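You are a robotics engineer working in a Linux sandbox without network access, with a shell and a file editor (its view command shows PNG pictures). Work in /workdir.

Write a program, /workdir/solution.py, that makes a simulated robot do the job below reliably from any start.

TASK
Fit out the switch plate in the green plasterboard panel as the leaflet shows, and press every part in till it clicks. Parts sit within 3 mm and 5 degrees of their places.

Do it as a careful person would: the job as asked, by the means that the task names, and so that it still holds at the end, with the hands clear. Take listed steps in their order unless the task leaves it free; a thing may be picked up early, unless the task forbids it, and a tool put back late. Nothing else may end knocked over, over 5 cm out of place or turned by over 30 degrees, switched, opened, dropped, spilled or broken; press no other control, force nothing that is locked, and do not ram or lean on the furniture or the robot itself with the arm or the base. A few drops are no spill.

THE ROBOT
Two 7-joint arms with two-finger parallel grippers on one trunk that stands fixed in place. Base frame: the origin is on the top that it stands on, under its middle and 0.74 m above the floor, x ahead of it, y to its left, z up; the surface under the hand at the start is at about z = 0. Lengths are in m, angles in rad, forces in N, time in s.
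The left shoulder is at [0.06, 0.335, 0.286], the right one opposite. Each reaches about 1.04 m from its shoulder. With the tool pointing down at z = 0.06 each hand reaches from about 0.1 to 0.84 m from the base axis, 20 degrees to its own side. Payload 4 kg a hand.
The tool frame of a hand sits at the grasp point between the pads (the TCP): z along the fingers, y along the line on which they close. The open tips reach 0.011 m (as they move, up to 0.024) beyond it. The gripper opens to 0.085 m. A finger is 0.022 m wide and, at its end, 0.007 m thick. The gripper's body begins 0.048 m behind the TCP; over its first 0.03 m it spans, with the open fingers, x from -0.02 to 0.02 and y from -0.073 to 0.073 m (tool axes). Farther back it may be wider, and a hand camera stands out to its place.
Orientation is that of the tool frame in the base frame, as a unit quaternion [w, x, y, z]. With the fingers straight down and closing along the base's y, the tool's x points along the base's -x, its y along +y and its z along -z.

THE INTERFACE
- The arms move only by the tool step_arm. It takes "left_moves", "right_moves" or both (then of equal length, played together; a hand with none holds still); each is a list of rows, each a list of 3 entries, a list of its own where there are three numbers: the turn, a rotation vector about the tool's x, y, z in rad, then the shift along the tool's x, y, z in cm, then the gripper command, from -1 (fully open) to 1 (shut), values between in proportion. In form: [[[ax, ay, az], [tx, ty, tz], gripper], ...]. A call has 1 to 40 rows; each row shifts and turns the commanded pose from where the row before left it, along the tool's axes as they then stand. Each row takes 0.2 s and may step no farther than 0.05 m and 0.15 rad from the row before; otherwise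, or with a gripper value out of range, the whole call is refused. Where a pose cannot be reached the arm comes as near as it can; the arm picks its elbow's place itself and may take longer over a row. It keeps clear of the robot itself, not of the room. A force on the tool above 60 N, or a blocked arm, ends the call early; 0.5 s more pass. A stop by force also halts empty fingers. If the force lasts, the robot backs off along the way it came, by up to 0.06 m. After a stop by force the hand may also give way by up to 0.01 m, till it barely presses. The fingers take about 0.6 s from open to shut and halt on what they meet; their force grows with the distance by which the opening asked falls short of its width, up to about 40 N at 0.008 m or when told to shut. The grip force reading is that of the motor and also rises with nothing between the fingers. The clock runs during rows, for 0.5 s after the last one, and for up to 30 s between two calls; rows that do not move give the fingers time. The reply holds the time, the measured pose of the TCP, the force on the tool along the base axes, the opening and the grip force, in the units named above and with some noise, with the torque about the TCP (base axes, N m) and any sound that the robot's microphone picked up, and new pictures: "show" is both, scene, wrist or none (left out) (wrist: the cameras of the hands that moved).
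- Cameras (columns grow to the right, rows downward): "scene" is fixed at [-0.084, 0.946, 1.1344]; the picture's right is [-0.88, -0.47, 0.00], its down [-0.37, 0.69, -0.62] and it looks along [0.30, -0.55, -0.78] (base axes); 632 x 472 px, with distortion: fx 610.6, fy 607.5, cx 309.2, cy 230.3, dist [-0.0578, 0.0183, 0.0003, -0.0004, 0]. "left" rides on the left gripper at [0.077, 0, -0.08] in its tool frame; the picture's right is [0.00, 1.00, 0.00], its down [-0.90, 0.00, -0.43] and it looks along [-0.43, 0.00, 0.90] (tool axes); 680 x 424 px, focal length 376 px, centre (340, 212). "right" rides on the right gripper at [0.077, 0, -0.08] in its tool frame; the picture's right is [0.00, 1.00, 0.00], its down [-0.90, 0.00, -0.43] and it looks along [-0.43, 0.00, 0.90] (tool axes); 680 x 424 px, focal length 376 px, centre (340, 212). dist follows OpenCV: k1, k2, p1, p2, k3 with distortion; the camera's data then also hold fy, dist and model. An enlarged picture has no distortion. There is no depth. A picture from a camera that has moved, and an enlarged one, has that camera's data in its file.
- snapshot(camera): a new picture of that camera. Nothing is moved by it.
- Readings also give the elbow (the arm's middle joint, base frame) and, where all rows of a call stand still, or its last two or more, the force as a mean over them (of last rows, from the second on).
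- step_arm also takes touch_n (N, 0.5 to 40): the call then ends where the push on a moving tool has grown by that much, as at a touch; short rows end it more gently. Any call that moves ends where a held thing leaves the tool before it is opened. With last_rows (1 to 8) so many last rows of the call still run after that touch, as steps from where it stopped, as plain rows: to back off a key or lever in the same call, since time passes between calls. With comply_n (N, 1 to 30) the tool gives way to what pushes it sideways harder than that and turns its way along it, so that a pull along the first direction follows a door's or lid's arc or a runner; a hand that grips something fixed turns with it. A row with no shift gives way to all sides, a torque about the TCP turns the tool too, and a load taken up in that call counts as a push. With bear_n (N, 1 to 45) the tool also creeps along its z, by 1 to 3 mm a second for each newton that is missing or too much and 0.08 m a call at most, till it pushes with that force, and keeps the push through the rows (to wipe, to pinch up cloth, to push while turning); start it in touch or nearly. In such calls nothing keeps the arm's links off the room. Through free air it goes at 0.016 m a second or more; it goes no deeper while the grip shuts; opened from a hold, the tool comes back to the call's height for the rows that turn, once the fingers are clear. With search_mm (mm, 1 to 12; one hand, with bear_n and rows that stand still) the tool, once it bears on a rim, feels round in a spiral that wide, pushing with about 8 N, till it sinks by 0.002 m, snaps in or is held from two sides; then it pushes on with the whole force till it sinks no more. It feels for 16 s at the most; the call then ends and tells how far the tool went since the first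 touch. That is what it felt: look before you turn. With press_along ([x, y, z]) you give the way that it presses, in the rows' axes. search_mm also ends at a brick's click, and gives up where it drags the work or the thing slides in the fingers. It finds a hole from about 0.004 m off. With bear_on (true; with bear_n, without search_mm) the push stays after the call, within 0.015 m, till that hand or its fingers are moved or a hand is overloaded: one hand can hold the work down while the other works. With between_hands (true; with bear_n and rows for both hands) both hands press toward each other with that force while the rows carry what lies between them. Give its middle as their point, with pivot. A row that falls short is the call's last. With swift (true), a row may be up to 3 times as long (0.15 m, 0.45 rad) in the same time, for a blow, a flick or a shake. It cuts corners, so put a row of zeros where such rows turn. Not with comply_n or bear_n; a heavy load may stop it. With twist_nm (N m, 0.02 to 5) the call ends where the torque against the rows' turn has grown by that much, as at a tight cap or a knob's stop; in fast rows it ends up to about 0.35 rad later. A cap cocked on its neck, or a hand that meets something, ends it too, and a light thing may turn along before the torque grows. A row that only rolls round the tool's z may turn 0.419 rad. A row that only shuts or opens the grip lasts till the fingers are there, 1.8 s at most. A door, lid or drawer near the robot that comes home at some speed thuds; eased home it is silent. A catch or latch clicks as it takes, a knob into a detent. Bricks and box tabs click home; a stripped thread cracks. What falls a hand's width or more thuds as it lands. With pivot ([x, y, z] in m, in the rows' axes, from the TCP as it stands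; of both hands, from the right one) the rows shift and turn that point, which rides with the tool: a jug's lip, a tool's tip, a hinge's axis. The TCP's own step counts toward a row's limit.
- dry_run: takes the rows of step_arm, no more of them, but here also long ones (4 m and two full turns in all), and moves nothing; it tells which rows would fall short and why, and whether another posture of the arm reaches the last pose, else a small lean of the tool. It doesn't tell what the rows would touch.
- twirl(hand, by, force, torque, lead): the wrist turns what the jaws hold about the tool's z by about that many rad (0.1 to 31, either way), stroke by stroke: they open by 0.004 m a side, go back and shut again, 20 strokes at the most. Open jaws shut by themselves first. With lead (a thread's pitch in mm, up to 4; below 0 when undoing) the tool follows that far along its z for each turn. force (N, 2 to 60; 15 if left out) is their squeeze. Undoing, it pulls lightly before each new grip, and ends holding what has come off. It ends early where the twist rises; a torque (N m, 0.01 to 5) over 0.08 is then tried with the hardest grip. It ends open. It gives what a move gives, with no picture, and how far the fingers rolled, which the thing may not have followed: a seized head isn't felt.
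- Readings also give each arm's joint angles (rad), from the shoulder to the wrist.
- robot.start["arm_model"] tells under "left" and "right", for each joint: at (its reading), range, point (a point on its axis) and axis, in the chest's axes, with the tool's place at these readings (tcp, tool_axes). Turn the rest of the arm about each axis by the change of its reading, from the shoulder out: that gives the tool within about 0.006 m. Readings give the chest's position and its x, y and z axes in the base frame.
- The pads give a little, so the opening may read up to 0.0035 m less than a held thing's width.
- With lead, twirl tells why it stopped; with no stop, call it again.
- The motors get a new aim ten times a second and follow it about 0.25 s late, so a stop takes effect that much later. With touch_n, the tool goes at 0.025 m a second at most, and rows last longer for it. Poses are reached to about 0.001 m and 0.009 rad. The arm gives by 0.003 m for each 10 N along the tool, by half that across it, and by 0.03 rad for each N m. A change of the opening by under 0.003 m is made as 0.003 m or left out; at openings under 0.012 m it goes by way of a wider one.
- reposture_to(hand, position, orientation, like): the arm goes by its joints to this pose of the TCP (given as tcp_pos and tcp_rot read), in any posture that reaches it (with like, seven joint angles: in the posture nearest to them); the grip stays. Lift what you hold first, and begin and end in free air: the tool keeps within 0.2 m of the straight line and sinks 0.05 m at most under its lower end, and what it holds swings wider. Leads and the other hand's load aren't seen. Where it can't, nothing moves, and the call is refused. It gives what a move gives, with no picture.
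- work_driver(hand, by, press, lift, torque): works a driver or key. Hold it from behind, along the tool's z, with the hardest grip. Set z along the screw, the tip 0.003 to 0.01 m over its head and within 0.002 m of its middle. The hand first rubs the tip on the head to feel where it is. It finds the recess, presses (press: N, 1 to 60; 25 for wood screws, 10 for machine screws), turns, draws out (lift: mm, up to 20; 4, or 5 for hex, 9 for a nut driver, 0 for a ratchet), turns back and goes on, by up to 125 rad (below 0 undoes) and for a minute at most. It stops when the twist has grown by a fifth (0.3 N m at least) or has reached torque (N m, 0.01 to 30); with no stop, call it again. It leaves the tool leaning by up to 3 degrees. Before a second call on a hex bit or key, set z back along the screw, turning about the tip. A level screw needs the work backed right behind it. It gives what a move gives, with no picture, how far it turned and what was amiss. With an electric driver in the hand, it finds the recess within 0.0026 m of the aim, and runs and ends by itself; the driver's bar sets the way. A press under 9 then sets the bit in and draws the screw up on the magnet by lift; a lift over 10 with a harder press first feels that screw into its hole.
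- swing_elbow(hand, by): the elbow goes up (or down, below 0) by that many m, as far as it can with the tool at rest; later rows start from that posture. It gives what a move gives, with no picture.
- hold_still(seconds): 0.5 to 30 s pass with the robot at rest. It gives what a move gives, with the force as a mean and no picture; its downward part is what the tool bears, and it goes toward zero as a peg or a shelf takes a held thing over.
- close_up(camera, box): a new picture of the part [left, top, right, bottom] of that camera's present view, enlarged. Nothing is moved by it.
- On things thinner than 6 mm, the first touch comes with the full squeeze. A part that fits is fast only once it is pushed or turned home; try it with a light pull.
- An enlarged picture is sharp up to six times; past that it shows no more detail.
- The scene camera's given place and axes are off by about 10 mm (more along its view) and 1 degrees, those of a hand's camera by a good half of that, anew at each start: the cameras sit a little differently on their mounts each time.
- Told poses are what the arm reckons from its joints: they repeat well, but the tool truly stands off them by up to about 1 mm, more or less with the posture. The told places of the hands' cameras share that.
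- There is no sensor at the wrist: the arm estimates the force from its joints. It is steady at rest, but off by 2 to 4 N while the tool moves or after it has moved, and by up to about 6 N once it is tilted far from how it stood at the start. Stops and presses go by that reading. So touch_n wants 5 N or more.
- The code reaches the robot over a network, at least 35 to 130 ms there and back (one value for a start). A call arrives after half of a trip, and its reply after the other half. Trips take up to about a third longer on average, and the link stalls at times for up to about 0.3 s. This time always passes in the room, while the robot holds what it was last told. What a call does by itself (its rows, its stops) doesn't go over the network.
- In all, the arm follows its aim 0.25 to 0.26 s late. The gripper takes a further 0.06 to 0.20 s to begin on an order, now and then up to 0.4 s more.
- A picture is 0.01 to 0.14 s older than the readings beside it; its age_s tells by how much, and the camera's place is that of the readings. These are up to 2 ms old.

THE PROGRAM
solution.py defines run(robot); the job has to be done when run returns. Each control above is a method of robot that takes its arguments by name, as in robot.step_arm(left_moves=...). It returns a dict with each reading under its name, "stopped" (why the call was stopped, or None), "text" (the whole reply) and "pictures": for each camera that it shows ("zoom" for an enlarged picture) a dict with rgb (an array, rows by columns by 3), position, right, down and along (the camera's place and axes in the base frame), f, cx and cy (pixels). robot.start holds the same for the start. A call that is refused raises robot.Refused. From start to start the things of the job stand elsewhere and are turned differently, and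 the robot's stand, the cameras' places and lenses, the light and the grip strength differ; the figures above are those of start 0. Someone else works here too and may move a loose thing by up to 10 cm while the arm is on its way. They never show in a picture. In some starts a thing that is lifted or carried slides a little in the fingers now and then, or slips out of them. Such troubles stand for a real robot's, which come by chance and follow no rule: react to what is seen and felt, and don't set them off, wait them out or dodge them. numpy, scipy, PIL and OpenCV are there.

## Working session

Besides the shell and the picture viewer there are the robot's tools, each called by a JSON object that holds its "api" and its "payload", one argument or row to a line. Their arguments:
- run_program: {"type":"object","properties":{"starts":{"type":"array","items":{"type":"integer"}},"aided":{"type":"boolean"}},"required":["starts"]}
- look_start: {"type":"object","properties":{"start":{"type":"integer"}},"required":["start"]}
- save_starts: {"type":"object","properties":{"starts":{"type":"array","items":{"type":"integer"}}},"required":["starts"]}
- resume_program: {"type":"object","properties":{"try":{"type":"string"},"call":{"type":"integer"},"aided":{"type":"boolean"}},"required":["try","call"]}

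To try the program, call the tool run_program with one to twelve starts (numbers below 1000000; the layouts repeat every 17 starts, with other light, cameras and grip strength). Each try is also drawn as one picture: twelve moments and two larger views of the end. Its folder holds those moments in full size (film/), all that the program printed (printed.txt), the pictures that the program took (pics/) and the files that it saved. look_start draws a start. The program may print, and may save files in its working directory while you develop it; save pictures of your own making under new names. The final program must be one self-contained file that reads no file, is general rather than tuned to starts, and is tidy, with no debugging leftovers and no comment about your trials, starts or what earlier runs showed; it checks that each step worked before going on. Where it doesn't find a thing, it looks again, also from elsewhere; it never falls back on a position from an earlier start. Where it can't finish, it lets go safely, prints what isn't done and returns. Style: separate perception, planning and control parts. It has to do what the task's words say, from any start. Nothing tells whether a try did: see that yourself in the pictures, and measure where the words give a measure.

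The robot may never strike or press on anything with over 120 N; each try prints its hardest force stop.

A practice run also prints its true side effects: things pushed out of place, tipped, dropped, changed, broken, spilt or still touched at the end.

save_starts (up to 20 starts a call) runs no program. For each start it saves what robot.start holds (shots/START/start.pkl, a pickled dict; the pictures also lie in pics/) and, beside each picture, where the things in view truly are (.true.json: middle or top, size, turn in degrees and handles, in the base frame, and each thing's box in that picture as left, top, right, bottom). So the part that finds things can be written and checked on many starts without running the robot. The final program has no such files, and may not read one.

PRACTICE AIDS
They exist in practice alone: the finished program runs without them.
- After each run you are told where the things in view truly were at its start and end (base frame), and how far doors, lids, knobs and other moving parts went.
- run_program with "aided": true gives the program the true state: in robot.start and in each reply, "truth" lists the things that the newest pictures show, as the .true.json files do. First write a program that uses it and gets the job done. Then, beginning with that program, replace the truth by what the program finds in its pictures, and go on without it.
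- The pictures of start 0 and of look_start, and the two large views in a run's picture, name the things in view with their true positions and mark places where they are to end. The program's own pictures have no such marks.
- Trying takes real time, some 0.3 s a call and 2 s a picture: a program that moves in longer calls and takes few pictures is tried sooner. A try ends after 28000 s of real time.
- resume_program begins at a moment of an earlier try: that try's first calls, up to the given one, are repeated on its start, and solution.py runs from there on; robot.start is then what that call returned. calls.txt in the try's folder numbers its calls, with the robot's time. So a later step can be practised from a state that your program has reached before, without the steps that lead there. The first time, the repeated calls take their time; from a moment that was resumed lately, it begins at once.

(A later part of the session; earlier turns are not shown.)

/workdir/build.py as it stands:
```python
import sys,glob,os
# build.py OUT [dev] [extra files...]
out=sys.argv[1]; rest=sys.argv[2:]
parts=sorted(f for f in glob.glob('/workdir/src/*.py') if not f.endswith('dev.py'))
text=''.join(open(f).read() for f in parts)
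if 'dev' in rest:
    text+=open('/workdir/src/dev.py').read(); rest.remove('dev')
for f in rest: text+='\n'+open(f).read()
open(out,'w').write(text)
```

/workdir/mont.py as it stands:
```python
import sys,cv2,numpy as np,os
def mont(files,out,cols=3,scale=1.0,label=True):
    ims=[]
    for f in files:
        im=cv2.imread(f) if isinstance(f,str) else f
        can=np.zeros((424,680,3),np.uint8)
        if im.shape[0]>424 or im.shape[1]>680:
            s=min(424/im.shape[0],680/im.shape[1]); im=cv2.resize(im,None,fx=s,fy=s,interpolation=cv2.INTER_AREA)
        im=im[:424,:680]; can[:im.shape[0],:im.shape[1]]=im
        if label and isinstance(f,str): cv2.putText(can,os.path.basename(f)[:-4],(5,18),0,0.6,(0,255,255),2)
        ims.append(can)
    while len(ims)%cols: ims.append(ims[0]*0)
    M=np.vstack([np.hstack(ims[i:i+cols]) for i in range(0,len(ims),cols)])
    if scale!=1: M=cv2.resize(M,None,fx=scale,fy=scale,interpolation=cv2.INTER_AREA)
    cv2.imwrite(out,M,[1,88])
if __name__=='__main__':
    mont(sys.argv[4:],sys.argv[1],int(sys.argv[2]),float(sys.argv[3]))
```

```bash
cd /workdir && cat src/d2_grasps.py
```

```text
# ======================================================================================
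# Planning: the scene, grasps and places to set a part down
# ======================================================================================

TABLE = Boxes.spanning(-200, 900, -800, 800, -50, 0)
ROBOT_FEET = Boxes.spanning((-70, 55, -55, 55, 0, 900), (14, 106, 289, 381, 0, 340), (14, 106, -381, -289, 0, 340))
UNKNOWN_THING = Boxes.spanning(-28, 28, -28, 28, -14, 45)
FRAME_HOLDS = {"support frame": Boxes.spanning(-12.8, 12.8, -45, 45, -9, 0),
               "front frame": Boxes.spanning(-45, 45, -40, 40, -13, 0)}
PRESS_OPENINGS = {"socket": 36 * MM, "aerial module": 16 * MM, "data module": 20 * MM, "dimmer": 14 * MM,
                  "round-hole cover": 16 * MM, "square-hole cover": 20 * MM, "dimmer cover": 16 * MM}


def rest_height(kind):
    """How high over its seat a part may stand, well placed but not yet pressed."""
    return (16.5 if kind in NARROW_MODULES else 4.2 if kind in SUNK_MODULES else 2.8) * MM


class Part:
    def __init__(self, kind, T, grip_width=None):
        self.kind, self.pose, self.grip_width = kind, T, grip_width
        self.readings = {}      # evidence and pose for each kind that it may be
        self.times_moved, self.misplaced = 0, False

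    @property
    def shape(self):
        return SHAPES[self.kind]

    def middle(self):
        return apply(self.pose, self.shape.middle)

    def boxes(self):
        return self.shape.boxes.at(self.pose)


class Scene:
    """Where everything was last seen, and how many of the leaflet's steps are done."""

    def __init__(self):
        self.panel = self.leaflet = None
        self.boards, self.loose, self.unknown, self.failed_grips = [], [], [], []
        self.steps, self.steps_done = list(STEPS), 0

    def plate(self):
        return plate_shape(tuple(self.steps[:self.steps_done]))

    def seat(self):
        return self.panel @ shift(*self.steps[self.steps_done][1])

    def try_twin_seat(self):
        """A rocker latches on one of the two switches only; while both are free, aim for the other."""
        k = self.steps_done
        if self.to_fit()[:2] == ["rocker", "rocker"]:
            self.steps[k], self.steps[k + 1] = self.steps[k + 1], self.steps[k]

    def room_beside_seat(self):
        """A small shift away from the cover that shares the window, to get down past its edge."""
        kind, (x, _, z) = self.steps[self.steps_done]
        sides = [np.sign(x - seat[0]) for _, seat in self.steps[:self.steps_done] if abs(seat[0] - x) < 0.025 and seat[2] == z]
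        return shift(1.5 * MM * sum(sides) * (kind not in NARROW_MODULES))

    def on_seat(self, part):
        """Whether a part stands on the next seat, ready to be pressed."""
        local = inv(self.seat()) @ part.pose
        askew = 0.0 if part.shape.round else np.abs(wrap(yaw_of(local @ symmetries(part.kind)))).min()
        tight = 0.02 if part.kind in FRAMES else 0.1
        return (np.hypot(*local[:2, 3]) < 2 * MM and local[2, 3] < rest_height(part.kind) + 2.5 * MM
                and tilt_of(local) < 0.12 and askew < tight)

    def to_fit(self):
        return [kind for kind, _ in self.steps[self.steps_done:]]

    def parts(self, kind):
        return [part for part in self.loose if part.kind == kind]

    def missing(self):
        """The kinds of the parts still to fit whose places are not known."""
        return list(collections.Counter(self.to_fit()) - collections.Counter(part.kind for part in self.loose))

    def add_part(self, readings):
        """Take in a newly seen part. Look-alikes get the kinds that suit the evidence and the leaflet's counts best."""
        kind = next(iter(readings))
        new = Part(kind, readings[kind][1])
        new.readings = {other: entry for other, entry in readings.items() if entry[0] > 0.7 * readings[kind][0] or other == kind}
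        parts, wanted = self.loose + [new], self.to_fit()
        table = np.array([[1000 + part.readings[k][0] if k in part.readings else 2000.0 * (k == part.kind) for k in wanted] for part in parts])
        self.loose = []
        for row, column in zip(*linear_sum_assignment(table, maximize=True)):
            part, kind = parts[row], wanted[column]
            if table[row, column]:
                if kind != part.kind:
                    part.kind, part.pose = kind, part.readings[kind][1]
                self.loose.append(part)

    def explains(self, point):
        """Whether a known part lies at this place."""
        probe = Boxes.spanning(-1, 1, -1, 1, -14, 30)
        return any(clearance(probe, shift(*point)[None], part.boxes())[0] < 3 * MM for part in self.loose)

    def off_work(self, point):
        """How far a place is from the boards and the panel."""
        areas = [(T, BOARD_HALF) for T in self.boards] + [(self.panel, SHAPES["panel"].boxes.halves[0, :2])]
        return min(np.linalg.norm(np.maximum(np.abs(apply(inv(T), point)[:2]) - half, 0)) for T, half in areas)

    def may_lie_at(self, point):
        """Whether a part can have got to this place: near the work, and not behind the leaflet."""
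        behind_leaflet, beside_leaflet, _ = apply(inv(self.leaflet), point)
        return (self.off_work(point) < 0.2 and point[0] < 0.68 and abs(point[1]) < 0.62
                and (behind_leaflet < 0.01 or abs(beside_leaflet) > 0.21))

    def ground(self):
        """The surfaces on which things lie."""
        return sum((SHAPES["board"].boxes.at(T) for T in self.boards), TABLE + PANEL_BLOCKS.at(self.panel))

    def part_boxes(self, without=None):
        """The fitted parts and the loose ones."""
        fitted = sum((SHAPES[kind].boxes.at(self.panel @ shift(*seat)) for kind, seat in self.steps[:self.steps_done]), Boxes())
        return sum((part.boxes() for part in self.loose if part is not without), fitted)

    def things(self, without=None):
        """Everything on the ground that a hand has to keep clear of."""
        boxes = ROBOT_FEET + SHAPES["leaflet"].boxes.at(self.leaflet) + self.part_boxes(without)
        return sum((UNKNOWN_THING.at(shift(*point)) for point in self.unknown), boxes)

    def surroundings(self, without=None):
        parts = self.part_boxes(without)
        return Surroundings(parts + PANEL_BLOCKS.at(self.panel), parts + self.ground(), self.seat())

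    def obstacles(self):
        if self.panel is None or self.leaflet is None:
            return ROBOT_FEET + Boxes.spanning((0, 900, -800, 800, -50, 95), (570, 900, -330, 330, 0, 290))
        return self.ground() + self.things()


def symmetries(kind):
    count = 12 if SHAPES[kind].round else 4 if kind == "dimmer cover" else 2
    return turn("z", np.arange(count) * 2 * np.pi / count)


class Grasps:
    """Ways to hold a part: tool poses in the part's frame, with widths, room to open, and costs."""

    def __init__(self, poses, widths, rooms, costs):
        self.poses, self.widths, self.rooms, self.costs = poses, widths, rooms, costs

    def __getitem__(self, index):
        return Grasps(self.poses[index], self.widths[index], self.rooms[index], self.costs[index])

    @property
    def openings(self):
        return np.minimum(self.widths + 2 * self.rooms, FULL_OPENING)


def lack(value, wanted):
    return np.maximum(1 - value / wanted, 0)


@functools.cache
def grasps_on(kind):
    """All grasps on two opposite faces of the part that give the pads enough to hold."""
    shape, found = SHAPES[kind], []
    holds = FRAME_HOLDS.get(kind, shape.boxes)
    for (box, half), across in itertools.product(zip(holds.poses, holds.halves), (0, 1)):
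        width, along = 2 * half[across], half[1 - across]
        if not 0.012 < width < 0.082 or half[2] < 3 * MM or (shape.round and across == 0):
            continue
        angle, flip, side, depth = grid(np.radians(np.arange(-180, 180, 10)), (0, np.pi), np.arange(-6, 7, 3) * MM,
                                        np.r_[-4.5:4:1.0, 4.5:13:2.0] * MM)
        tips = turn("z", (1 - across) * np.pi / 2) @ FINGERS_DOWN @ turn("y", angle) @ shift(side, 0, depth) @ turn("z", flip)
        face = np.zeros((121, 3))
        face[:, 1 - across], face[:, 2] = grid(np.linspace(-1, 1, 11) * min(along, 4 * MM if shape.round else 1) * 10 / 11,
                                               np.linspace(-1, 1, 11) * half[2] * 10 / 11)
        on_pad = apply(inv(tips), face)
        covered = np.clip((FINGER_WIDTH / 2 - np.abs(on_pad[..., 0])) / (2 * MM) + 0.5, 0, 1) * np.clip(0.5 - on_pad[..., 2] / MM, 0, 1)
        area = covered.mean(1) * np.ptp(face[:, 1 - across]) * np.ptp(face[:, 2]) * 1.21 / MM ** 2
        bite = (-on_pad[..., 2] * (covered > 0.5)).max(1) / MM
        poses = box @ tips @ shift(z=-tip_reach(width))
        free = clearance(hand_boxes(width + 1.2 * MM), poses, shape.boxes, 2 * MM) > 0.5 * MM
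        off_middle = np.abs(apply(inv(poses), shape.middle)[:, 0]) / MM
        costs = (3 * lack(area, 50) + 1.5 * lack(area, 130) + 1.2 * lack(bite, 9) + 1.0 * lack(bite, 18)
                 + 0.03 * off_middle + 0.02 * np.abs(side) / MM)
        costs += 0.5 * (width < 2 * holds.halves[:, across].max() - MM and not shape.round)
        good = free & (area > 22) & (bite > 3.2)
        for room, extra in ((5 * MM, 0.0), (2.5 * MM, 0.5)):
            found.append((poses[good], np.full(good.sum(), width), np.full(good.sum(), room), costs[good] + extra))
    return Grasps(*map(np.concatenate, zip(*found)))


def rough_grasps(part):
    """Grasps from above on whatever the fingers meet, for a part that lies too badly for a grasp on its faces."""
    shape, T = part.shape, part.pose
    leans = np.concatenate([turn("y", [0.0, -0.4, 0.4]), turn("x", [-0.3, 0.3])])
    lying = T[:3, np.abs(T[2, :3]).argmin()]
    heading, lean, side, bite = grid(np.arctan2(lying[1], lying[0]) + np.arange(24) * np.pi / 12, np.arange(len(leans)),
                                     np.arange(-12, 13, 4) * MM, np.array([5, 7.5, 10, 14, 19]) * MM)
    tips = inv(T) @ shift(*part.middle()) @ turn("z", heading) @ FINGERS_DOWN @ leans[lean] @ shift(side)
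    x, y, z = np.moveaxis(apply(inv(tips), shape.points[::2]), -1, 0)
    between = np.abs(x) < FINGER_WIDTH / 2
    depth = np.where(between, z, 1).min(1) + bite
    between &= z < depth[:, None]
    low, high = np.where(between, y, 1).min(1), np.where(between, y, -1).max(1)
    widths = np.ceil((high - low) / (3 * MM)) * 3 * MM
    pinched = [np.where(between & (np.abs(y - end[:, None]) < 1.5 * MM), x, np.nan) for end in (low, high)]
    good = (widths > 8 * MM) & (widths < 0.078)
    first, second = (np.array([np.nanmin(xs[good], 1), np.nanmax(xs[good], 1)]) for xs in pinched)
    askew = np.maximum(np.maximum(first[0] - second[1], second[0] - first[1]), 0) / widths[good]
    tips = (tips @ shift(0, (low + high) / 2, depth))[good]
    poses = tips @ shift(z=-np.interp(widths[good], OPENINGS, TIP_REACH))
    costs = 4 * askew + 2 * lack(bite[good], 19 * MM) + 80 * np.abs(side[good]) + 0.5 * (lean[good] > 0)
    return Grasps(poses, widths[good], np.full(len(costs), 3 * MM), costs)


def lean_of(T):
    return np.pi - tilt_of(T)


def posture_costs(side, tools):
    """What speaks against each tool pose for the arm; infinite where it is out of reach."""
    margin = np.minimum(reach_margin(side, tools), reach_margin(side, raised(tools @ shift(z=-0.04), 0.02)) + 0.03)
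    margin = np.minimum(margin, posture(side, raised(tools, 0.09))[..., 3] - ELBOW_RANGE[0])
    costs = 4 * np.maximum(0.35 - margin, 0) + 1.2 * lean_of(tools) ** 2
    return np.where((margin > 0.08) & (lean_of(tools) < 1.2), costs, np.inf)


def room_costs(tools, grasps, ground, things, wanted=6 * MM):
    """What speaks against each tool pose for want of room; infinite where the hand would touch something."""
    costs = np.full(len(tools), np.inf)
    sizes = np.c_[grasps.widths, grasps.openings]
    for size in np.unique(sizes, axis=0):
        hand, index = hand_boxes(*size), np.flatnonzero((sizes == size).all(1))
        floor = clearance(hand, tools[index], ground, 2 * MM)
        index, floor = index[floor > 0.8 * MM], floor[floor > 0.8 * MM]
        gap = np.minimum(*(clearance(hand, T, things, wanted) for T in (tools[index], tools[index] @ shift(z=-0.02))))
        body = clearance(HAND_BODY, tools[index], ground + things, 0.015)
        cost = 2 * (1 - gap / wanted) ** 2 + 0.8 * (1 - floor / (2 * MM)) + 2 * (1 - body / 0.015)
        costs[index] = np.where((gap > 0.15 * wanted) & (body > 4 * MM), cost, np.inf)
    return costs


def best_copies(side, T, kind, grasps, ground, things, wanted=6 * MM):
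    """For each grasp, its least cost on a part at T, and the look-alike pose of the part that gives it."""
    copies = T @ symmetries(kind)
    which, copy_index = grid(np.arange(len(grasps.costs)), np.arange(len(copies)))
    tools = copies[copy_index] @ grasps.poses[which]
    costs = posture_costs(side, tools) + 0.1 * np.abs(posture(side, tools)[:, 6])
    near = np.isfinite(costs)
    costs[near] += room_costs(tools[near], grasps[which[near]], ground, things, wanted)
    costs = costs.reshape(-1, len(copies))
    return costs.min(1), copies[costs.argmin(1)]


class Transfer:
    """One pick and place: the part's pose when taken, the grasp, and the part's pose when put down."""

    def __init__(self, cost, side, source, grasp, goal, purpose):
        self.cost, self.side, self.source, self.grasp, self.goal = cost, side, source, grasp, goal
        self.purpose = purpose      # "seat", "turn" or "free"


def pick_costs(scene, part, side, grasps):
    """What speaks against taking a loose part by each grasp, and the look-alike pose of the part for it."""
    costs, sources = best_copies(side, part.pose, part.kind, grasps, scene.ground(), scene.things(part))
    for tool in scene.failed_grips:
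        distance, angle = apart(sources @ grasps.poses, tool)
        costs += 2.0 * (distance < 0.004) * (angle < 0.15) + 1.0 * (distance < 0.015) * (angle < 0.5)
    return costs + grasps.costs, sources


def seat_costs(scene, side):
    """The grasps that let an arm put the next part on its seat, with their costs and seat poses."""
    kind = scene.to_fit()[0]
    grasps = grasps_on(kind)
    grasps = grasps[(lean_of(grasps.poses) < 0.4) & (grasps.rooms < 3 * MM)]
    short = (9.0 if kind in NARROW_MODULES else 3.0 if kind in SUNK_MODULES else 0.0) * MM
    parts_off = copy.copy(scene)
    parts_off.loose = [part for part in scene.loose if part.kind != kind]
    costs, goals = best_copies(side, raised(scene.seat(), short), kind, grasps, scene.ground(), parts_off.things(), 2.5 * MM)
    good = np.isfinite(costs)
    return grasps[good], (costs + 6 * lean_of(grasps.poses))[good], raised(goals[good], -short)


def plan_fitting(scene, part, side):
    """The best transfer of a part straight onto its seat by one arm, or None."""
    grasps, costs, goals = seat_costs(scene, side)
    plans = []
    for room, extra in ((5 * MM, 0.0), (2.5 * MM, 0.5)) if len(costs) else ():
        grasps = Grasps(grasps.poses, grasps.widths, np.full(len(costs), room), grasps.costs)
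        picks, sources = pick_costs(scene, part, side, grasps)
        total = costs + picks + extra
        k = total.argmin()
        plans.append(Transfer(total[k], side, sources[k], grasps[k], goals[k], "seat"))
    return min((plan for plan in plans if np.isfinite(plan.cost)), key=lambda plan: plan.cost, default=None)


def free_spots(scene, part, sides, count=10):
    """Level places with room for the part, which the arms reach with ease; the nearest first."""
    x, y = grid(np.arange(0.16, 0.57, 0.015), np.arange(-0.48, 0.49, 0.015))
    spots, radius = shift(x, y, 0 * x), np.hypot(*part.shape.corners.T[:2]).max() if part.kind in FRAMES else part.shape.radius
    level = np.ones(len(x), bool)
    for board in scene.boards:
        outside = (np.abs(apply(inv(board), spots[:, :3, 3])[:, :2]) - BOARD_HALF).max(1)
        spots[outside < 0, 2, 3] = BOARD_TOP
        level &= (outside < -min(radius, 0.05)) | (outside > min(radius, 0.05) + 0.01)
    size = min(radius, 0.05) / MM
    room = clearance(Boxes.spanning(-size, size, -size, size, 2, 60), spots, scene.things(part) + SHAPES["panel"].boxes.at(scene.panel), 0.05)
    ease = np.min([reach_margin(side, raised(spots, 0.05) @ turn("z", np.arctan2(y - 0.335 * side, x - 0.06)) @ FINGERS_DOWN)
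                   for side in sides], axis=0)
    costs = 2 * np.linalg.norm(spots[:, :3, 3] - part.middle(), axis=1) + 30 * (0.05 - room) + 4 * np.maximum(0.5 - ease, 0)
    costs[~level | (room < 0.012) | (ease < 0.2)] = np.inf
    chosen = []
    while len(chosen) < count and np.isfinite(costs.min()):
        k = costs.argmin()
        chosen.append((costs[k], spots[k]))
        costs[np.hypot(x - x[k], y - y[k]) < 0.05] = np.inf
    return chosen


def resting_pose(shape, T):
    """The part turned as at T, with its middle over the origin and its foot at z = 0."""
    return shift(*-apply(T, shape.middle)[:2], -apply(T, shape.corners)[:, 2].min()) @ T


def raising_costs(scene, part, side, goals):
    """What speaks against taking the part aslant, to turn it up, from each of these poses."""
    toward = goals[:, :3, 0 if goals[0, 2, 2] < -0.7 else 2]
    heading = turn("z", np.arctan2(toward[:, 1], toward[:, 0]))
    slant = pose(p=apply(goals, part.shape.middle)) @ heading @ turn("y", np.pi / 4) @ FINGERS_DOWN @ shift(z=-0.025)
    tools = np.stack([slant, slant @ turn("z", np.pi)])
    costs = posture_costs(side, tools)
    near = np.isfinite(costs)
    costs[near] += 3 * lack(clearance(hand_boxes(0.06), tools[near], scene.things(part) + PANEL_BLOCKS.at(scene.panel), 0.015), 0.015)
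    return costs.min(0)


def plan_setting_down(scene, part, side, fitting_side, tilt):
    """The best transfer that leaves a part in a free place: upright (tilt 0), on its side, or as it lies (tilt None)."""
    rest = resting_pose(part.shape, part.pose if tilt is None else turn("y", tilt))
    grasps, spots = rough_grasps(part) if tilt is None else grasps_on(part.kind), free_spots(scene, part, {side, fitting_side})
    grasps = grasps[lean_of(rest @ grasps.poses) < 1.2]
    grasps = grasps[np.isfinite(room_costs(rest @ grasps.poses, grasps, TABLE, Boxes()))]
    if not spots or not len(grasps.costs):
        return None
    ground, things = scene.ground(), scene.things(part)
    spot_costs, places = map(np.array, zip(*spots))
    goals = (places[:, None] @ turn("z", np.arange(24) * np.pi / 12) @ rest).reshape(-1, 4, 4)
    goal_costs = np.repeat(spot_costs, 24) + (raising_costs(scene, part, fitting_side, goals) if tilt_of(rest) > 0.7 else 0)
    goal_costs[clearance(part.shape.boxes, raised(goals, 4 * MM), ground + things, MM) < -2 * MM] = np.inf

    picks, sources = pick_costs(scene, part, side, grasps)
    order = np.argsort(picks + 1.2 * lean_of(rest @ grasps.poses) ** 2)
    _, first = np.unique(np.round(grasps.poses[order, :3, :3], 2).reshape(-1, 9) + 0.0, axis=0, return_index=True)
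    which, goal = grid(order[np.sort(first)][:24], np.arange(len(goals)))
    tools = goals[goal] @ grasps.poses[which]
    wrist_travel = np.abs(posture(side, tools) - posture(side, sources[which] @ grasps.poses[which]))[:, 4:].sum(1)
    costs = picks[which] + goal_costs[goal] + posture_costs(side, tools) + 0.15 * wrist_travel
    best = np.argsort(costs)[:1500]
    total = costs[best] + room_costs(tools[best], grasps[which[best]], ground, things)
    k = best[total.argmin()]
    transfer = Transfer(total.min(), side, sources[which[k]], grasps[which[k]], goals[goal[k]], "free" if tilt is None else "turn")
    return transfer if np.isfinite(transfer.cost) else None


def plan_next_move(scene, part):
    """The transfer that brings a part onto its seat, or best nearer to it; None if there is none."""
    own = 1 if part.middle()[1] > 0 else -1
    handicap = {own: 0.0, -own: 1.5}
    options, fitting = [], {}
    for side in handicap:
        grasps, costs, _ = seat_costs(scene, side)
        fitting[side] = np.min(costs + grasps.costs, initial=20.0) + handicap[side]
        if plan := plan_fitting(scene, part, side):
            options.append((plan.cost + handicap[side], plan))
    fitter = min(fitting, key=fitting.get)
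    upright, on_side = tilt_of(part.pose) < 0.7, abs(part.pose[2, 0]) > 0.85
    raising = (4.0 if np.ptp(part.shape.corners[:, 2]) > 0.03 else 6.0) + on_side * (4 * part.times_moved - 1)
    ways = [(0.0, 0.7 + 3 * part.times_moved * upright), *[(np.pi / 2, raising), (-np.pi / 2, raising)] * (not upright), (None, 14.0)]
    for (tilt, further), side in itertools.product(ways, handicap):
        least = fitting[fitter] + further + handicap[side]
        if all(cost > least + 1 for cost, _ in options) and (plan := plan_setting_down(scene, part, side, fitter, tilt)):
            options.append((least + plan.cost, plan))
    return min(options, key=lambda option: option[0], default=(0, None))[1]


def hover_height(shape, seat, obstacles):
    """The least height over its seat at which a part is well clear of everything."""
    heights = np.arange(0.004, 0.08, 0.002)
    return heights[np.argmax(clearance(shape.boxes, raised(seat, heights), obstacles) > 6 * MM)]


def plan_press(scene, active_side, active_pose):
    """The arm that is to press the next part, and its tool pose on the part, in the seat's frame."""
    kind = scene.to_fit()[0]
    opening = PRESS_OPENINGS.get(kind, 0.0)
    tools = shift(z=np.arange(-0.001, 0.04, 0.0001) + tip_reach(opening)) @ FINGERS_DOWN
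    contacts = symmetries(kind) @ tools[np.argmax(clearance(finger_boxes(opening), tools, SHAPES[kind].boxes) > 0)]
    tools = scene.seat() @ contacts
    costs = np.array([np.maximum(0.2 - reach_margin(side, raised(tools, 0.035)), 0.2 - reach_margin(side, tools)).clip(0) * 20
                      + (0.3 * apart(tools, active_pose)[1] if side == active_side else 1.5) for side in (1, -1)])
    arm, k = np.unravel_index(costs.argmin(), costs.shape)
    return (1, -1)[arm], contacts[k]
```

```bash
cd /workdir && cat src/e_control.py src/f_looking.py
```

```text
# ======================================================================================
# Control: one arm
# ======================================================================================

GIVE = 0.3 * MM     # how far the arm yields for each newton on the tool


class Setback(Exception):
    """A step did not go as planned; the caller looks again and retries."""


class Arm:
    """Moves one hand and takes its pictures. It keeps track of the pose that it has commanded."""

    def __init__(self, robot, name, sounds):
        self.robot, self.name, self.sounds = robot, name, sounds
        self.side = 1 if name == "left" else -1
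        self.reply = robot.start
        self.aim = self.measured()
        self.width = FULL_OPENING
        self.eye = Eye()
        self.calibrated = False
        self.held = None        # the part in the fingers, with its pose in the tool frame
        self.idle_force = 0.0

    def read(self, key):
        return np.array(self.reply[f"{self.name}_{key}"])

    def measured(self):
        return pose(Rotation.from_quat(np.roll(self.read("tcp_rot"), -1)).as_matrix(), self.read("tcp_pos"))

    def opening(self):
        return float(self.read("opening"))

    def body(self):
        if self.held:
            return hand_boxes(self.opening()) + self.held.boxes()
        return hand_boxes(*sorted((self.opening(), self.width)))

    def _call(self, control, **arguments):
        try:
            reply = getattr(self.robot, control)(**arguments)
        except self.robot.Refused as refusal:
            raise Setback(f"{control} was refused: {refusal}") from None
        self.sounds += re.findall("snap|pop", str(reply.get("heard")))
        return reply

    def _mind_hold(self):
        if self.held and ("left the tool" in str(self.reply["stopped"]) or self.opening() < self.held.grip_width - 5 * MM):
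            kind, self.held = self.held.kind, None
            raise Setback(f"the {kind} slipped out of the fingers")

    def _rows(self, path):
        steps = inv(np.concatenate([[self.aim], path[:-1]])) @ path
        grip = float(np.clip(1 - 2 * self.width / FULL_OPENING, -1, 1))
        return [[rotvec(T[:3, :3]).tolist(), (100 * T[:3, 3]).tolist(), grip] for T in steps]

    def follow(self, path, loaded=False, **options):
        """Play a path; loaded says that it ends pressing on something. Returns why it was stopped, or None."""
        while len(path):
            piece, path = path[:40], path[40:]
            self.reply = self._call("step_arm", **{f"{self.name}_moves": self._rows(piece)}, **options)
            stopped, measured = self.reply["stopped"], self.measured()
            distance, angle = apart(measured, piece[-1])
            if "bear_n" in options:
                self.aim = raised(measured, -GIVE * max(self.load(), 0))
            elif loaded and not stopped:
                self.aim = piece[-1]
            elif stopped or distance > 2.5 * MM or angle > 0.03:
                self.aim = measured
            else:
                error = inv(piece[-1]) @ measured
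                self.aim = nudge(piece[-1], 0.25 * np.r_[rotvec(error[:3, :3]), error[:3, 3]])
            self._mind_hold()
            if stopped and "left the tool" in stopped:
                path = refined(self.aim, np.concatenate([piece[np.argmin(apart(piece, measured)[0]):], path]))
            elif stopped:
                return stopped
        return None

    def run_path(self, path):
        """Play a path through free air and make sure that the hand got to its end."""
        stopped = self.follow(np.concatenate([path, path[-1:]]))
        distance, angle = apart(self.measured(), path[-1])
        if stopped or distance > 4 * MM or angle > 0.04:
            raise Setback(f"the {self.name} hand did not arrive ({stopped or 'it fell short'})")

    def line(self, goal, step=0.04):
        self.run_path(line_path(self.aim, goal, step))

    def set_width(self, width):
        self.width = min(width, FULL_OPENING)
        self.follow(np.array([self.aim]))

    def load(self):
        """The upward force on the tool, beyond what was read before the last approach."""
        return self.read("ft_force")[2] - self.idle_force

    def feel_along(self, *stations, force=6):
        """Go slowly through the stations till something is touched. Returns whether it was."""
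        self.idle_force = np.clip(self.read("ft_force")[2], -3, 3)
        starts = [self.aim, *stations[:-1]]
        legs = [line_path(A, B, MM if B is stations[-1] else 4 * MM) for A, B in zip(starts, stations)]
        return self.follow(np.concatenate(legs), touch_n=force) is not None

    def push(self, force, floor, enough=lambda: False):
        """Press straight down with growing force, but not so far that the TCP sinks under the floor."""
        for _ in range(16):
            missing = force - self.load()
            if missing < 1.5 or self.measured()[2, 3] < floor or enough():
                break
            if self.follow(np.array([raised(self.aim, -min(missing * GIVE, 3 * MM))] * 3), loaded=True):
                break

    def ease(self):
        """Take the load off the tool without pulling at what it holds."""
        self.follow(line_path(self.aim, raised(self.measured(), -0.5 * MM), 3 * MM))

    def feel_for_hole(self):
        down = self.aim[:3, :3].T @ -UP
        self.follow(np.array([self.aim] * 5), bear_n=10, search_mm=3, press_along=down.tolist())

    def let_go(self, width):
        """Open the fingers that wide and draw them back."""
        self.ease()
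        self.held = None
        self.set_width(width)
        self.line(self.aim @ shift(z=-0.035), step=0.015)

    def rise(self, height):
        """Go straight up to that height, or as far as the arm reaches."""
        self.follow(line_path(self.aim, raised(self.aim, max(height - self.aim[2, 3], 0))))

    def reposture(self, T):
        """Go to a pose by the joints, into the posture with the elbow up."""
        orientation = np.roll(Rotation.from_matrix(T[:3, :3]).as_quat(), 1)
        self.reply = self._call("reposture_to", hand=self.name, position=T[:3, 3].tolist(), orientation=orientation.tolist(),
                                like=posture(self.side, T).tolist())
        self.aim = self.measured()
        self._mind_hold()

    def path_to(self, goal, obstacles):
        return plan_path(self.side, self.aim, self.read("joint angles")[6], goal, self.body(), obstacles)

    def _in_reach(self, path):
        rows = self._rows(path[:40])
        return "fall short" not in self._call("dry_run", **{f"{self.name}_moves": rows})["text"]

    def travel(self, goal, obstacles):
        """Go to a pose over the obstacles, with whatever the hand carries."""
        path = self.path_to(goal, obstacles)
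        if path is None or not self._in_reach(path):
            log("  reposture", self.name, path is None, self.read("joint angles"))
            self.rise(0.24)
            self.reposture(shift(0.40, 0.25 * self.side, 0.28) @ FINGERS_DOWN)
            path = self.path_to(goal, obstacles)
            if path is None:
                raise Setback(f"no path for the {self.name} hand")
        self.run_path(path)

    def picture(self, point=None, size=None, of_held=False):
        """A view from the hand's camera; with a size, enlarged to show that much around the point."""
        if size is None:
            picture = self._call("snapshot", camera=self.name)["pictures"][self.name]
        else:
            x, y, depth = apply(inv(nudge(self.aim @ CAMERA_MOUNT, self.eye.mount_error)), point)
            centre = np.array(PICTURE_SIZE) / 2
            half = centre * np.clip(FOCAL_LENGTH * size / depth / PICTURE_SIZE[1], 1 / 6, 0.995)
            middle = np.clip(centre + FOCAL_LENGTH * np.array([x, y]) / depth, half, 2 * centre - half)
            box = [int(v) for v in (*(middle - half), *(middle + half))]
            picture = self._call("close_up", camera=self.name, box=box)["pictures"]["zoom"]
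        hiders = finger_boxes(self.opening() + 5 * MM * of_held, grow=1.0)
        if self.held and not of_held:
            hiders += self.held.boxes()
        return keep(View(picture, hiders, self.eye), picture, self)


# ======================================================================================
# Control: looking round
# ======================================================================================

SURVEY_POINTS = ((0.27, 0.20), (0.52, 0.20), (0.54, 0.44), (0.27, 0.44))
FURTHER_POINTS = ((0.19, 0.05),)
PANEL_SEARCH_POINTS = ((0.35, 0.0), (0.35, 0.15), (0.35, -0.15), (0.25, 0.0), (0.48, 0.0))
CALIBRATION_VIEWS = ((-2.4, 0.45, 0.30), (-1.4, 0.1, 0.26), (-0.4, 0.45, 0.34), (0.5, 0.1, 0.26), (1.5, 0.45, 0.30),
                     (2.2, 0.1, 0.28))      # heading from the arm's own, lean and distance


class Workcell:
    """Both arms, and the scene as their cameras have shown it."""

    def __init__(self, robot):
        self.sounds = []
        self.arms = {1: Arm(robot, "left", self.sounds), -1: Arm(robot, "right", self.sounds)}
        self.scene = Scene()
        self.active = self.arms[1]
        self.record = None      # arm, panel pose and views of the plate with nothing loose on it
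        self.surveys = 0

    def park(self, arm):
        place = shift(0.30, 0.58 * arm.side, 0.27) @ turn("z", 0.8 * arm.side) @ FINGERS_DOWN
        if apart(arm.aim, place)[0] > 0.02:
            arm.travel(place, self.scene.obstacles())
            arm.reposture(place)

    def use(self, side):
        """The arm of that side, once the other is out of its way."""
        self.park(self.arms[-side])
        self.active = self.arms[side]
        return self.active

    def look_at(self, arm, point, distance, size=None, earlier=(), slant=0.0):
        """A view of a point, from another direction than the earlier views."""
        obstacles = self.scene.obstacles()
        arm.width = FULL_OPENING
        for further in (0.0, 0.05, 0.10):
            poses = plan_views(arm, point, distance + further, obstacles, [view.origin for view in earlier], slant)
            if len(poses):
                arm.travel(next((T for T in poses[:40:4] if arm.path_to(T, obstacles) is not None), poses[0]), obstacles)
                return arm.picture(point, size)
        raise Setback(f"the {arm.name} camera cannot be brought over {np.round(point, 2)}")

    def look_round(self, arm, point, distance, size=None, count=2, slant=0.4):
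        views = []
        for _ in range(count):
            views.append(self.look_at(arm, point, distance, size, views, slant))
        return views

    def search_panel(self, arm, slack=ON_TABLE):
        """Look for the panel from above, from one place after another."""
        scene = self.scene
        last_seen = [] if scene.panel is None else [scene.panel[:2, 3]]
        scene.panel = None
        for x, y in (*last_seen, *PANEL_SEARCH_POINTS):
            view = self.look_at(arm, np.array([x, y, PANEL_TOP]), 0.36)
            if not arm.calibrated:
                arm.eye.cast = colour_cast([view])
            if (T := find_panel([view], slack)) is not None:
                scene.panel = shift(*T[:2, 3], PANEL_TOP) @ turn("z", yaw_of(T))
                return
        raise Setback("the panel is not to be seen")

    def calibrate_camera(self, arm):
        """Find how the arm's camera sits on its mount, from views round the panel."""
        slack = (0.03, 0.03, 0.1, 0.05, 0.05, 0.05)
        self.search_panel(arm, slack)
        middle, views, panels = self.scene.panel[:3, 3], [], []
        ahead = np.arctan2(*(middle - shoulder_of(arm.side))[1::-1])
        for heading, lean, distance in CALIBRATION_VIEWS:
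            T = aimed(turn("z", ahead + heading * arm.side) @ FINGERS_DOWN @ turn("y", lean), middle, distance)
            if reach_margin(arm.side, T) > 0.1 and clearance(arm.body(), T[None], self.scene.obstacles())[0] > 0.015:
                arm.travel(T, self.scene.obstacles())
                view = arm.picture()
                if (panel := find_panel([view], slack)) is not None:
                    views.append(view)
                    panels.append(panel)
        if len(views) < 4:
            raise Setback(f"too few views of the panel for the {arm.name} camera")
        self.scene.panel, misfits = calibrate(arm.eye, views, panels)
        log("calibrated", arm.name, arm.eye.mount_error, np.round(misfits, 1), show(self.scene.panel))
        if misfits.max() > 8:
            arm.eye.mount_error = np.zeros(6)
            raise Setback("the panel moved while it was being measured")
        arm.calibrated = True

    def view_plate(self, arm):
        return self.look_round(arm, self.scene.panel[:3, 3], 0.29, slant=0.35)

    def survey(self):
        """Find the panel and the furniture afresh, and every loose part that is not where it was last seen."""
        scene, views = self.scene, {}
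        aside = 0.04 * np.array([np.sin(2.4 * self.surveys), np.sin(1.3 * self.surveys), 0.0])
        for side in (-1, 1):
            arm = self.use(side)
            if not arm.calibrated:
                self.calibrate_camera(arm)
            TAG[0] = "survey"
            points = SURVEY_POINTS + FURTHER_POINTS * (self.surveys > 0)
            views[side] = [self.look_at(arm, np.array([x, y * side, 0.0]) + aside, 0.38) for x, y in points]
            if not self.surveys:
                arm.eye.cast = colour_cast(views[side])
        self.search_panel(arm)
        every, hiders = views[1] + views[-1], solids_at(scene.plate(), scene.panel)
        scene.leaflet = find_leaflet(every, hiders)
        log("leaflet", show(scene.leaflet))
        scene.boards = [find_board(views[side], side, hiders) for side in views]
        self.record = self.record or (arm, scene.panel, self.view_plate(arm))
        self.surveys += 1
        self.find_parts(every, hiders + [SHAPES["leaflet"].boxes.at(scene.leaflet).corners()[0], *ROBOT_FEET.corners()])

    def find_parts(self, views, hiders):
        """Bring the list of loose parts up to date from views of the whole table."""
        scene = self.scene
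        charts = {colours: overhead(views, colours, BOARD_TOP, hiders) for colours in (PALE, *PART_COLOURS.values())}
        scene.loose = [part for part in scene.loose if part.kind not in FRAMES and still_there(part.kind, part.pose, views, hiders)]
        taken = np.zeros(MAP_SIZE, np.uint8)
        for kind in FRAMES[::-1]:
            if kind in scene.missing():
                score, T = find_frame(kind, views, PALE, {BOARD_TOP: np.where(taken, 0, charts[PALE])})
                log("frame", kind, score, show(T))
                if score > 0.4:
                    scene.loose.append(Part(kind, T))
                    taken |= cv2.dilate(footprint(SHAPES[kind], T, MAP_SIZE, MAP_LOW), np.ones((5, 5)))
        spots = [(share, colours, point) for share in (0.7, 0.45) for colours, chart in charts.items()
                 for point in find_spots(np.where(taken, 0, chart), share, 0.018) if scene.may_lie_at(point)]
        spots.sort(key=lambda spot: (scene.off_work(spot[2]) > 0.08, -spot[0], spot[2][1] < 0, spot[2][0]))
        scene.unknown = [point for share, _, point in spots if share > 0.5 and scene.off_work(point) < 0.08]
        for _, colours, point in spots[:40]:
            kinds = [kind for kind in SMALL_PARTS if colours_of(kind) == colours and kind in scene.to_fit()]
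            if set(kinds) & set(scene.missing()) and not scene.explains(point):
                with contextlib.suppress(Setback):
                    self.identify_spot(self.use(1 if point[1] > 0 else -1), point, kinds, 2 + (self.surveys > 1))
        scene.unknown = [point for point in scene.unknown if not scene.explains(point)]
        log("surveyed; missing", scene.missing(), "unknown", np.array(scene.unknown))

    def identify_spot(self, arm, point, kinds, count):
        """Look at an unknown thing from so many sides and, if it is one of the kinds, add it to the loose parts."""
        TAG[0] = "spot"
        views, surroundings = self.look_round(arm, point, 0.23, 0.12, count), self.scene.surroundings()
        readings = identify(guess_poses(kinds, point, views, surroundings), views, surroundings)
        log("spot", point, views[0].number, [(kind, round(score), show(T)) for kind, (score, T) in readings.items()][:1], [(kind, round(score)) for kind, (score, T) in readings.items()][1:2])
        if readings:
            self.scene.add_part(readings)

    def search_plate(self, kind):
        """Look for a part on the panel, by what has changed there since the last step was done."""
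        scene = self.scene
        recorder, panel_then, earlier = self.record
        arm = self.use(recorder.side)
        self.search_panel(arm)
        TAG[0] = "changes"
        views = []
        for view in earlier:
            arm.travel(scene.panel @ inv(panel_then) @ view.tool, scene.obstacles())
            views.append(with_changes(arm.picture(), scene.panel, view, panel_then))
        if kind in FRAMES:
            charts = {height: overhead(views, ("changed",), height) for height in (0.02, 0.04, 0.06, 0.08)}
            score, T = find_frame(kind, views, ("changed",), charts, rolls=(0.0, -0.7, 0.7))
            log("frame on plate", views[0].number, score, show(T))
            if score > 0.45:
                scene.loose.append(Part(kind, T))
            return
        for point in changed_spots(views, scene.panel):
            if kind in scene.missing():
                self.identify_spot(arm, point, [kind], 3)

    def search(self, kind):
        """Make sure that the place of a part of this kind is known."""
        if self.record and kind in self.scene.missing():
            with contextlib.suppress(Setback):
                self.search_plate(kind)
        if self.scene.panel is None or kind in self.scene.missing():
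            self.survey()
        if not self.scene.parts(kind):
            raise Setback(f"the {kind} is not to be seen")
```

```bash
cd /workdir && cat /tmp/t10.py; echo ------; cat /tmp/t14.py; echo ------; cat dv.py; echo -----; cat pv.py; echo ----; cat resume.py
```

```text
import sys; sys.path.insert(0,'/workdir')
import S; from S import *; from dv import *
from multiprocessing import Pool
A=pickle.load(open('/workdir/big.pk','rb')); R=pickle.load(open('/workdir/parts.pk','rb'))
def one(n):
    r=[g for g in GATHER if num(g)==n][0]; sc=Scene(); W=A[n]; sc.panel=eyes(S,r)['left'].panel; sc.leaflet=W['leaflet']; sc.boards=[W['board',h] for h in ('left','right')]
    sc.loose=[Part(k,W[k]) for k in FRAMES]+[Part(o['found'][0][1],o['found'][0][2]) for o in R if o['n']==n]
    out=[]; t=time.time()
    for k,(kind,_) in enumerate(STEPS):
        sc.steps_done=k; ps=[p for p in sc.loose if p.kind==kind]
        if not ps: continue
        p=ps[0]; side=1 if p.middle()[1]>0 else -1; txt=kind[:4]+kind[-1]
        for it in range(4):
            f=plan_next_move(sc,p); seats=f and f.seats
            if f is None: txt+=':NONE'; break
            txt+=':'+('O' if f.side*p.middle()[1]<0 else '')
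            if seats: txt+=f'{f.cost:.1f}'+(f'L{np.degrees(lean_of(f.grasp.poses)):.0f}' if lean_of(f.grasp.poses)>.01 else ''); break
            txt+=f"{'m' if tilt_of(f.goal)<.1 else 's'}{f.cost:.1f}({np.degrees(lean_of(f.source@f.grasp.poses)):.0f},{np.degrees(lean_of(f.goal@f.grasp.poses)):.0f})"; p.pose=f.goal
        if n==17 and f: print(kind,'w',f.grasp.widths,f.grasp.rooms,'tip',np.round(apply(f.grasp.poses,[0,0,tip_reach(f.grasp.widths)])/MM,1),'n',len(grasps_on(kind).costs))
        sc.loose.remove(p); out+=[txt] if ':' in txt[6:] or 'O' in txt or 'L' in txt or f.cost>3.3 else []
    return f'{n} t{time.time()-t:.0f} '+' '.join(out)
if __name__=='__main__':
    for o in Pool(2).imap(one,sorted(A)): print(o)
------
import re,glob,sys,numpy as np
for r in sorted(glob.glob(sys.argv[1])):
    out=[];k=0;lifts=0
    for l in open(r+'/log.txt'):
        if l.startswith('==== STEP'): kind=' '.join(l.split()[3:-1])
        if l.startswith('hover'): k=0;lifts+=1; lean=l.split('lean')[1].split()[0]
        if l.startswith('held'):
            k+=1; m=re.match(r'held (\d+) ([\d.]+) turn (\[.*\]) shift (\[.*\])',l); t,s=eval(m[3]),eval(m[4])
            if np.linalg.norm(t)>(3 if k==1 else 1.5) or np.linalg.norm(s)>(2.8 if k==1 else 1.3) or float(m[2])<0.55: out.append(f'   {kind} L{lean} #{k} p{m[1]} sup {m[2]} t{t} s{s}')
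        if 'slipped out' in l: out.append(f'   {kind} L{lean} after#{k} DROP')
    print(r,'lifts',lifts); print('\n'.join(out))
------
import pickle,glob,cv2,numpy as np,os
from mont import mont
def loadp(f):
    d=pickle.load(open(f,'rb')); d['rgb']=cv2.imdecode(np.frombuffer(d.pop('png'),np.uint8),1)[:,:,::-1].copy(); d['file']=f; return d
def pics(run,tag=None,hand=None):
    out=[]
    for f in sorted(glob.glob(run+'/p*.pkl')):
        d=pickle.load(open(f,'rb'))
        if (tag is None or d['tag']==tag) and (hand is None or d['hand']==hand): out.append(loadp(f))
    return out
def bgr(d,label=None):
    im=d['rgb'][:,:,::-1].copy()
    if label: cv2.putText(im,str(label),(5,22),0,0.8,(0,255,255),2)
    return im
GATHER=sorted(glob.glob('/workdir/runs/01[23]_start*'),key=lambda r:int(r.split('start')[1]))
def num(r): return int(r.split('start')[1].strip('/'))
def truth(r): return pickle.load(open(r+'/truth.pk','rb'))
def draw(S,shape,T,view,im=None,col=(0,255,0),hiders=None,r=1.0):
    im=np.clip(view.image[:,:,::-1],0,255).astype(np.uint8).copy() if im is None else im
    m=S.Matches(shape,T,view,0.5,hiders or S.Boxes())
    if m.count:
        for u,w in zip(m.pixels,m.weight): cv2.circle(im,(int(round(u[0]*16)),int(round(u[1]*16))),int(14*r),col if w>0.3 else (255,0,255),-1,cv2.LINE_AA,4)
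    return im
np.set_printoptions(suppress=True,linewidth=200)
def eyes(S,r):
    CAL=pickle.load(open('/workdir/cal.pk','rb')); out={}
    for h in ('left','right'):
        if (num(r),h) in CAL:
            e=S.Eye(); e.mount_error,e.cast,e.panel=CAL[num(r),h]; out[h]=e
    return out
def view_of(S,d,eye=None):
    if isinstance(d,str): d=loadp(d)
    if eye is None: eye=S.Eye(); eye.mount_error,eye.cast=d['mount_error'],d['cast']
    return S.View(d,S.finger_boxes(d['opening'],grow=1.0),eye)
def V(S,run,*ns): return [view_of(S,f'/workdir/runs/{run}/p{n:03d}.pkl') for n in ns]
def scene_of(S,run,step,k=0):
    st=pickle.load(open(sorted(glob.glob(f'/workdir/runs/{run}/state{step:02d}_*.pk'))[k],'rb')); s=S.Scene()
    s.panel,s.leaflet,s.boards,s.unknown,s.steps_done=st['panel'],st['leaflet'],st['boards'],st['unknown'],st['steps']
    s.steps=st.get('order',s.steps); s.loose=[S.Part(kind,T) for kind,T,_ in st['loose']]; return s
-----
import sys,os,glob; from dv import *
# pv.py cols scale run:n,n,... ; overlay if there is one, r-prefix for raw
ims=[]
for a in sys.argv[3:]:
    run,ns=a.split(':'); run=sorted(glob.glob(f'/workdir/runs/*start{run}'))[-1] if not os.path.isdir(run) else run
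    for n in ns.split(','):
        raw=n.startswith('r'); n=int(n.lstrip('r')); f=f'{run}/o{n:03d}.jpg'; d=loadp(f'{run}/p{n:03d}.pkl')
        im=cv2.imread(f) if os.path.exists(f) and not raw else bgr(d)
        cv2.putText(im,f"{run.split('start')[1]}:{n} {d['tag']}",(5,22),0,0.7,(0,255,255),2); ims.append(im)
mont(ims,'/workdir/v/a.jpg',int(sys.argv[1]),float(sys.argv[2]))
----
import sys,glob,pickle,os
# resume.py RUNDIR STEP [k] [extra]: builds solution.py with the saved state
f=sorted(glob.glob(f'/workdir/runs/{sys.argv[1]}/state{int(sys.argv[2]):02d}_*.pk'))[int(sys.argv[3]) if len(sys.argv)>3 else 0]
raw=open(f,'rb').read(); open('/tmp/resume_state.py','w').write(f'RESUME = {raw!r}\n')
os.system('python3 build.py solution.py dev /tmp/resume_state.py '+' '.join(sys.argv[4:])); print(f, 'call', pickle.loads(raw)['call'])
```

```bash
cd /workdir && export OMP_NUM_THREADS=1 OPENBLAS_NUM_THREADS=1 && python3 build.py S.py dev && sed -i "s/seats=f and f.seats/seats=f and f.purpose=='seat'/; s/; p.pose=f.goal$/; p.pose=f.goal; p.times_moved+=1/" /tmp/t10.py && time python3 /tmp/t10.py
```

```text
support frame w 0.0256 0.005 tip [ 0. -0. -9.] n 4352
socket w 0.0446 0.005 tip [0.1 0.  8.5] n 27800
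switch w 0.022 0.005 tip [ 0. -0. -1.] n 26584
switch w 0.0446 0.005 tip [-3. -0. -1.] n 26584
aerial module w 0.022 0.005 tip [ 0. -0. -1.] n 26584
data module w 0.0446 0.005 tip [-3. -0. -1.] n 26584
dimmer w 0.0446 0.005 tip [ 0. -0.  3.] n 26456
rocker w 0.0446 0.005 tip [ 0.  -0.   2.7] n 19008
rocker w 0.0446 0.005 tip [ 3.  -0.   1.8] n 19008
round-hole cover w 0.0446 0.005 tip [ 0. -0.  2.] n 19168
square-hole cover w 0.0446 0.005 tip [ 3. -0.  2.] n 19168
dimmer cover w 0.0446 0.005 tip [ 0. -0.  2.] n 19168
front frame w 0.08 0.005 tip [  0.  -0. -10.] n 5112
dust stopper w 0.01588777777777778 0.005 tip [ 0.  -0.  17.5] n 9744
17 t20 sockt:2.7L10 swith:m2.2(23,50):1.3 swith:m2.4(36,50):1.6 aerie:m2.3(10,60):1.4 datae:s1.4(8,10):m2.6(30,60):1.6 dimmr:3.7 rockr:O1.8 rockr:O2.2
18 t28 sockt:O1.4 swith:s1.9(12,10):m3.0(30,60):1.3 swith:s2.4(12,10):m3.0(30,60):1.6 aerie:s1.9(12,0):m2.8(30,60):1.3 datae:s2.1(13,10):m3.0(30,60):1.6 dimmr:O3.1 rockr:O2.5 rockr:O2.3 squar:m2.4(10,10):1.9
19 t23 swith:s2.6(12,10):m2.9(30,60):1.3 swith:m2.6(36,50):1.6 aerie:m4.5(67,20):1.4 datae:Om4.4(32,50):1.6 dimmr:3.6 rockr:O2.4
20 t24 swith:s2.0(13,10):m3.0(30,60):1.3 swith:m3.2(38,50):1.6 aerie:m2.7(36,50):1.4 datae:s3.9(19,40):m4.1(40,50):1.6 rockr:O5.9L20 squar:m2.4(1,0):O1.9 dimmr:3.5L10
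21 t21 suppe:3.1L10 sockt:2.4L10 swith:Om6.3(37,50):1.4 swith:m4.2(37,50):1.6 aerie:m2.9(27,60):1.3 datae:s2.7(7,10):m2.7(30,60):1.7 dimmr:4.0 rockr:O2.3
22 t23 sockt:2.6L10 swith:s1.9(7,10):m2.6(30,60):1.3 swith:s2.0(8,10):m2.7(50,40):1.6 aerie:m2.3(36,50):1.3 datae:m2.4(36,50):1.7 dimmr:4.0 rockr:O5.2L20 rockr:O3.0 rounr:m4.2(10,10):1.8
23 t24 suppe:3.0L10 sockt:2.8L10 swith:s2.3(6,10):m2.8(40,50):1.3 swith:s3.0(14,10):m3.4(30,60):1.6 aerie:m3.1(27,60):1.3 datae:s1.6(3,0):m2.8(30,60):1.6 dimmr:m2.6(37,50):3.1 rockr:O2.0 rockr:O2.4 frone:2.2L10
24 t6 sockt:m2.5(26,40):2.4L10 swith:m3.1(27,60):1.4 swith:m3.3(26,60):1.6 aerie:m3.4(50,40):1.4 datae:m3.1(28,60):1.6 dimmr:3.8 frone:2.6L10
26 t23 swith:s3.4(20,40):m2.8(50,40):1.3 swith:s1.5(1,0):m3.2(30,60):1.6 aerie:s1.8(13,10):m2.7(30,60):1.3 datae:s1.7(4,0):m2.4(40,50):1.6 dimmr:3.5
27 t23 swith:s1.7(6,10):m2.7(50,40):1.5 aerie:s1.2(4,0):m2.9(30,60):1.3 datae:m2.4(37,50):1.6 dimmr:m1.8(32,40):3.1 rockr:O1.8 rockr:O2.1 rounr:O1.8 squar:4.1 dimmr:3.2L10
28 t23 swith:s1.5(3,0):m2.5(40,50):1.3 swith:s2.1(11,10):m3.0(50,40):1.6 aerie:s2.2(10,10):m2.6(30,60):1.3 datae:m2.4(36,50):1.6 dimmr:3.5 rockr:O2.3
29 t24 swith:s1.7(12,10):m3.0(30,60):1.3 swith:s1.5(3,0):m3.0(30,60):1.7 aerie:s1.3(3,0):m2.7(30,60):1.3 datae:s1.6(11,10):m2.4(40,50):1.7 dimmr:m0.9(20,20):3.1 rockr:O1.9 rockr:O2.2
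30 t29 swith:m2.3(25,40):1.4 swith:m2.8(37,50):1.6 aerie:m2.3(36,50):1.4 datae:s2.1(6,10):m2.6(30,60):1.6 dimmr:O3.1 rockr:m2.7(10,10):2.0 rockr:O3.5 dustr:s4.2(9,60):m3.2(40,50):1.7
31 t21 swith:m3.9(33,60):1.3 swith:s2.3(18,0):m2.5(40,50):1.7 aerie:m2.4(26,40):1.3 datae:s1.3(3,0):m2.6(30,60):1.7 dimmr:4.0 rockr:3.6 rockr:O4.4 dimmr:O1.7
32 t23 swith:m2.8(27,60):1.3 swith:s1.5(4,0):m4.3(50,40):1.6 aerie:s1.6(14,0):m2.7(30,60):1.3 datae:m2.7(36,50):1.6 rockr:O1.8 rockr:4.5L10 rounr:m2.3(1,0):1.8 squar:4.3L10 frone:2.6L10
33 t21 sockt:O1.6 swith:m3.2(27,60):1.3 swith:m3.7(56,30):1.6 aerie:m2.6(36,50):1.3 datae:s2.2(21,10):m2.9(30,60):1.6 dimmr:4.1 rockr:O2.7 squar:O2.2
real	2m59.717s
user	5m29.236s
sys	0m22.800s
```

```bash
cd /workdir && python3 build.py solution.py dev && python3 lint.py solution.py | grep -v "unused local"; rm -rf /tmp/src_020; cp -r src /tmp/src_020; df -h /workdir | tail -1
```

```text
unused globals ['os']
unused methods/attrs []
unknown attrs ['PLAY', 'STEP', 'HALF', 'DIRECTIONS']
long lines 15
/dev/vda        252G  6.5G   75G   9% /
```

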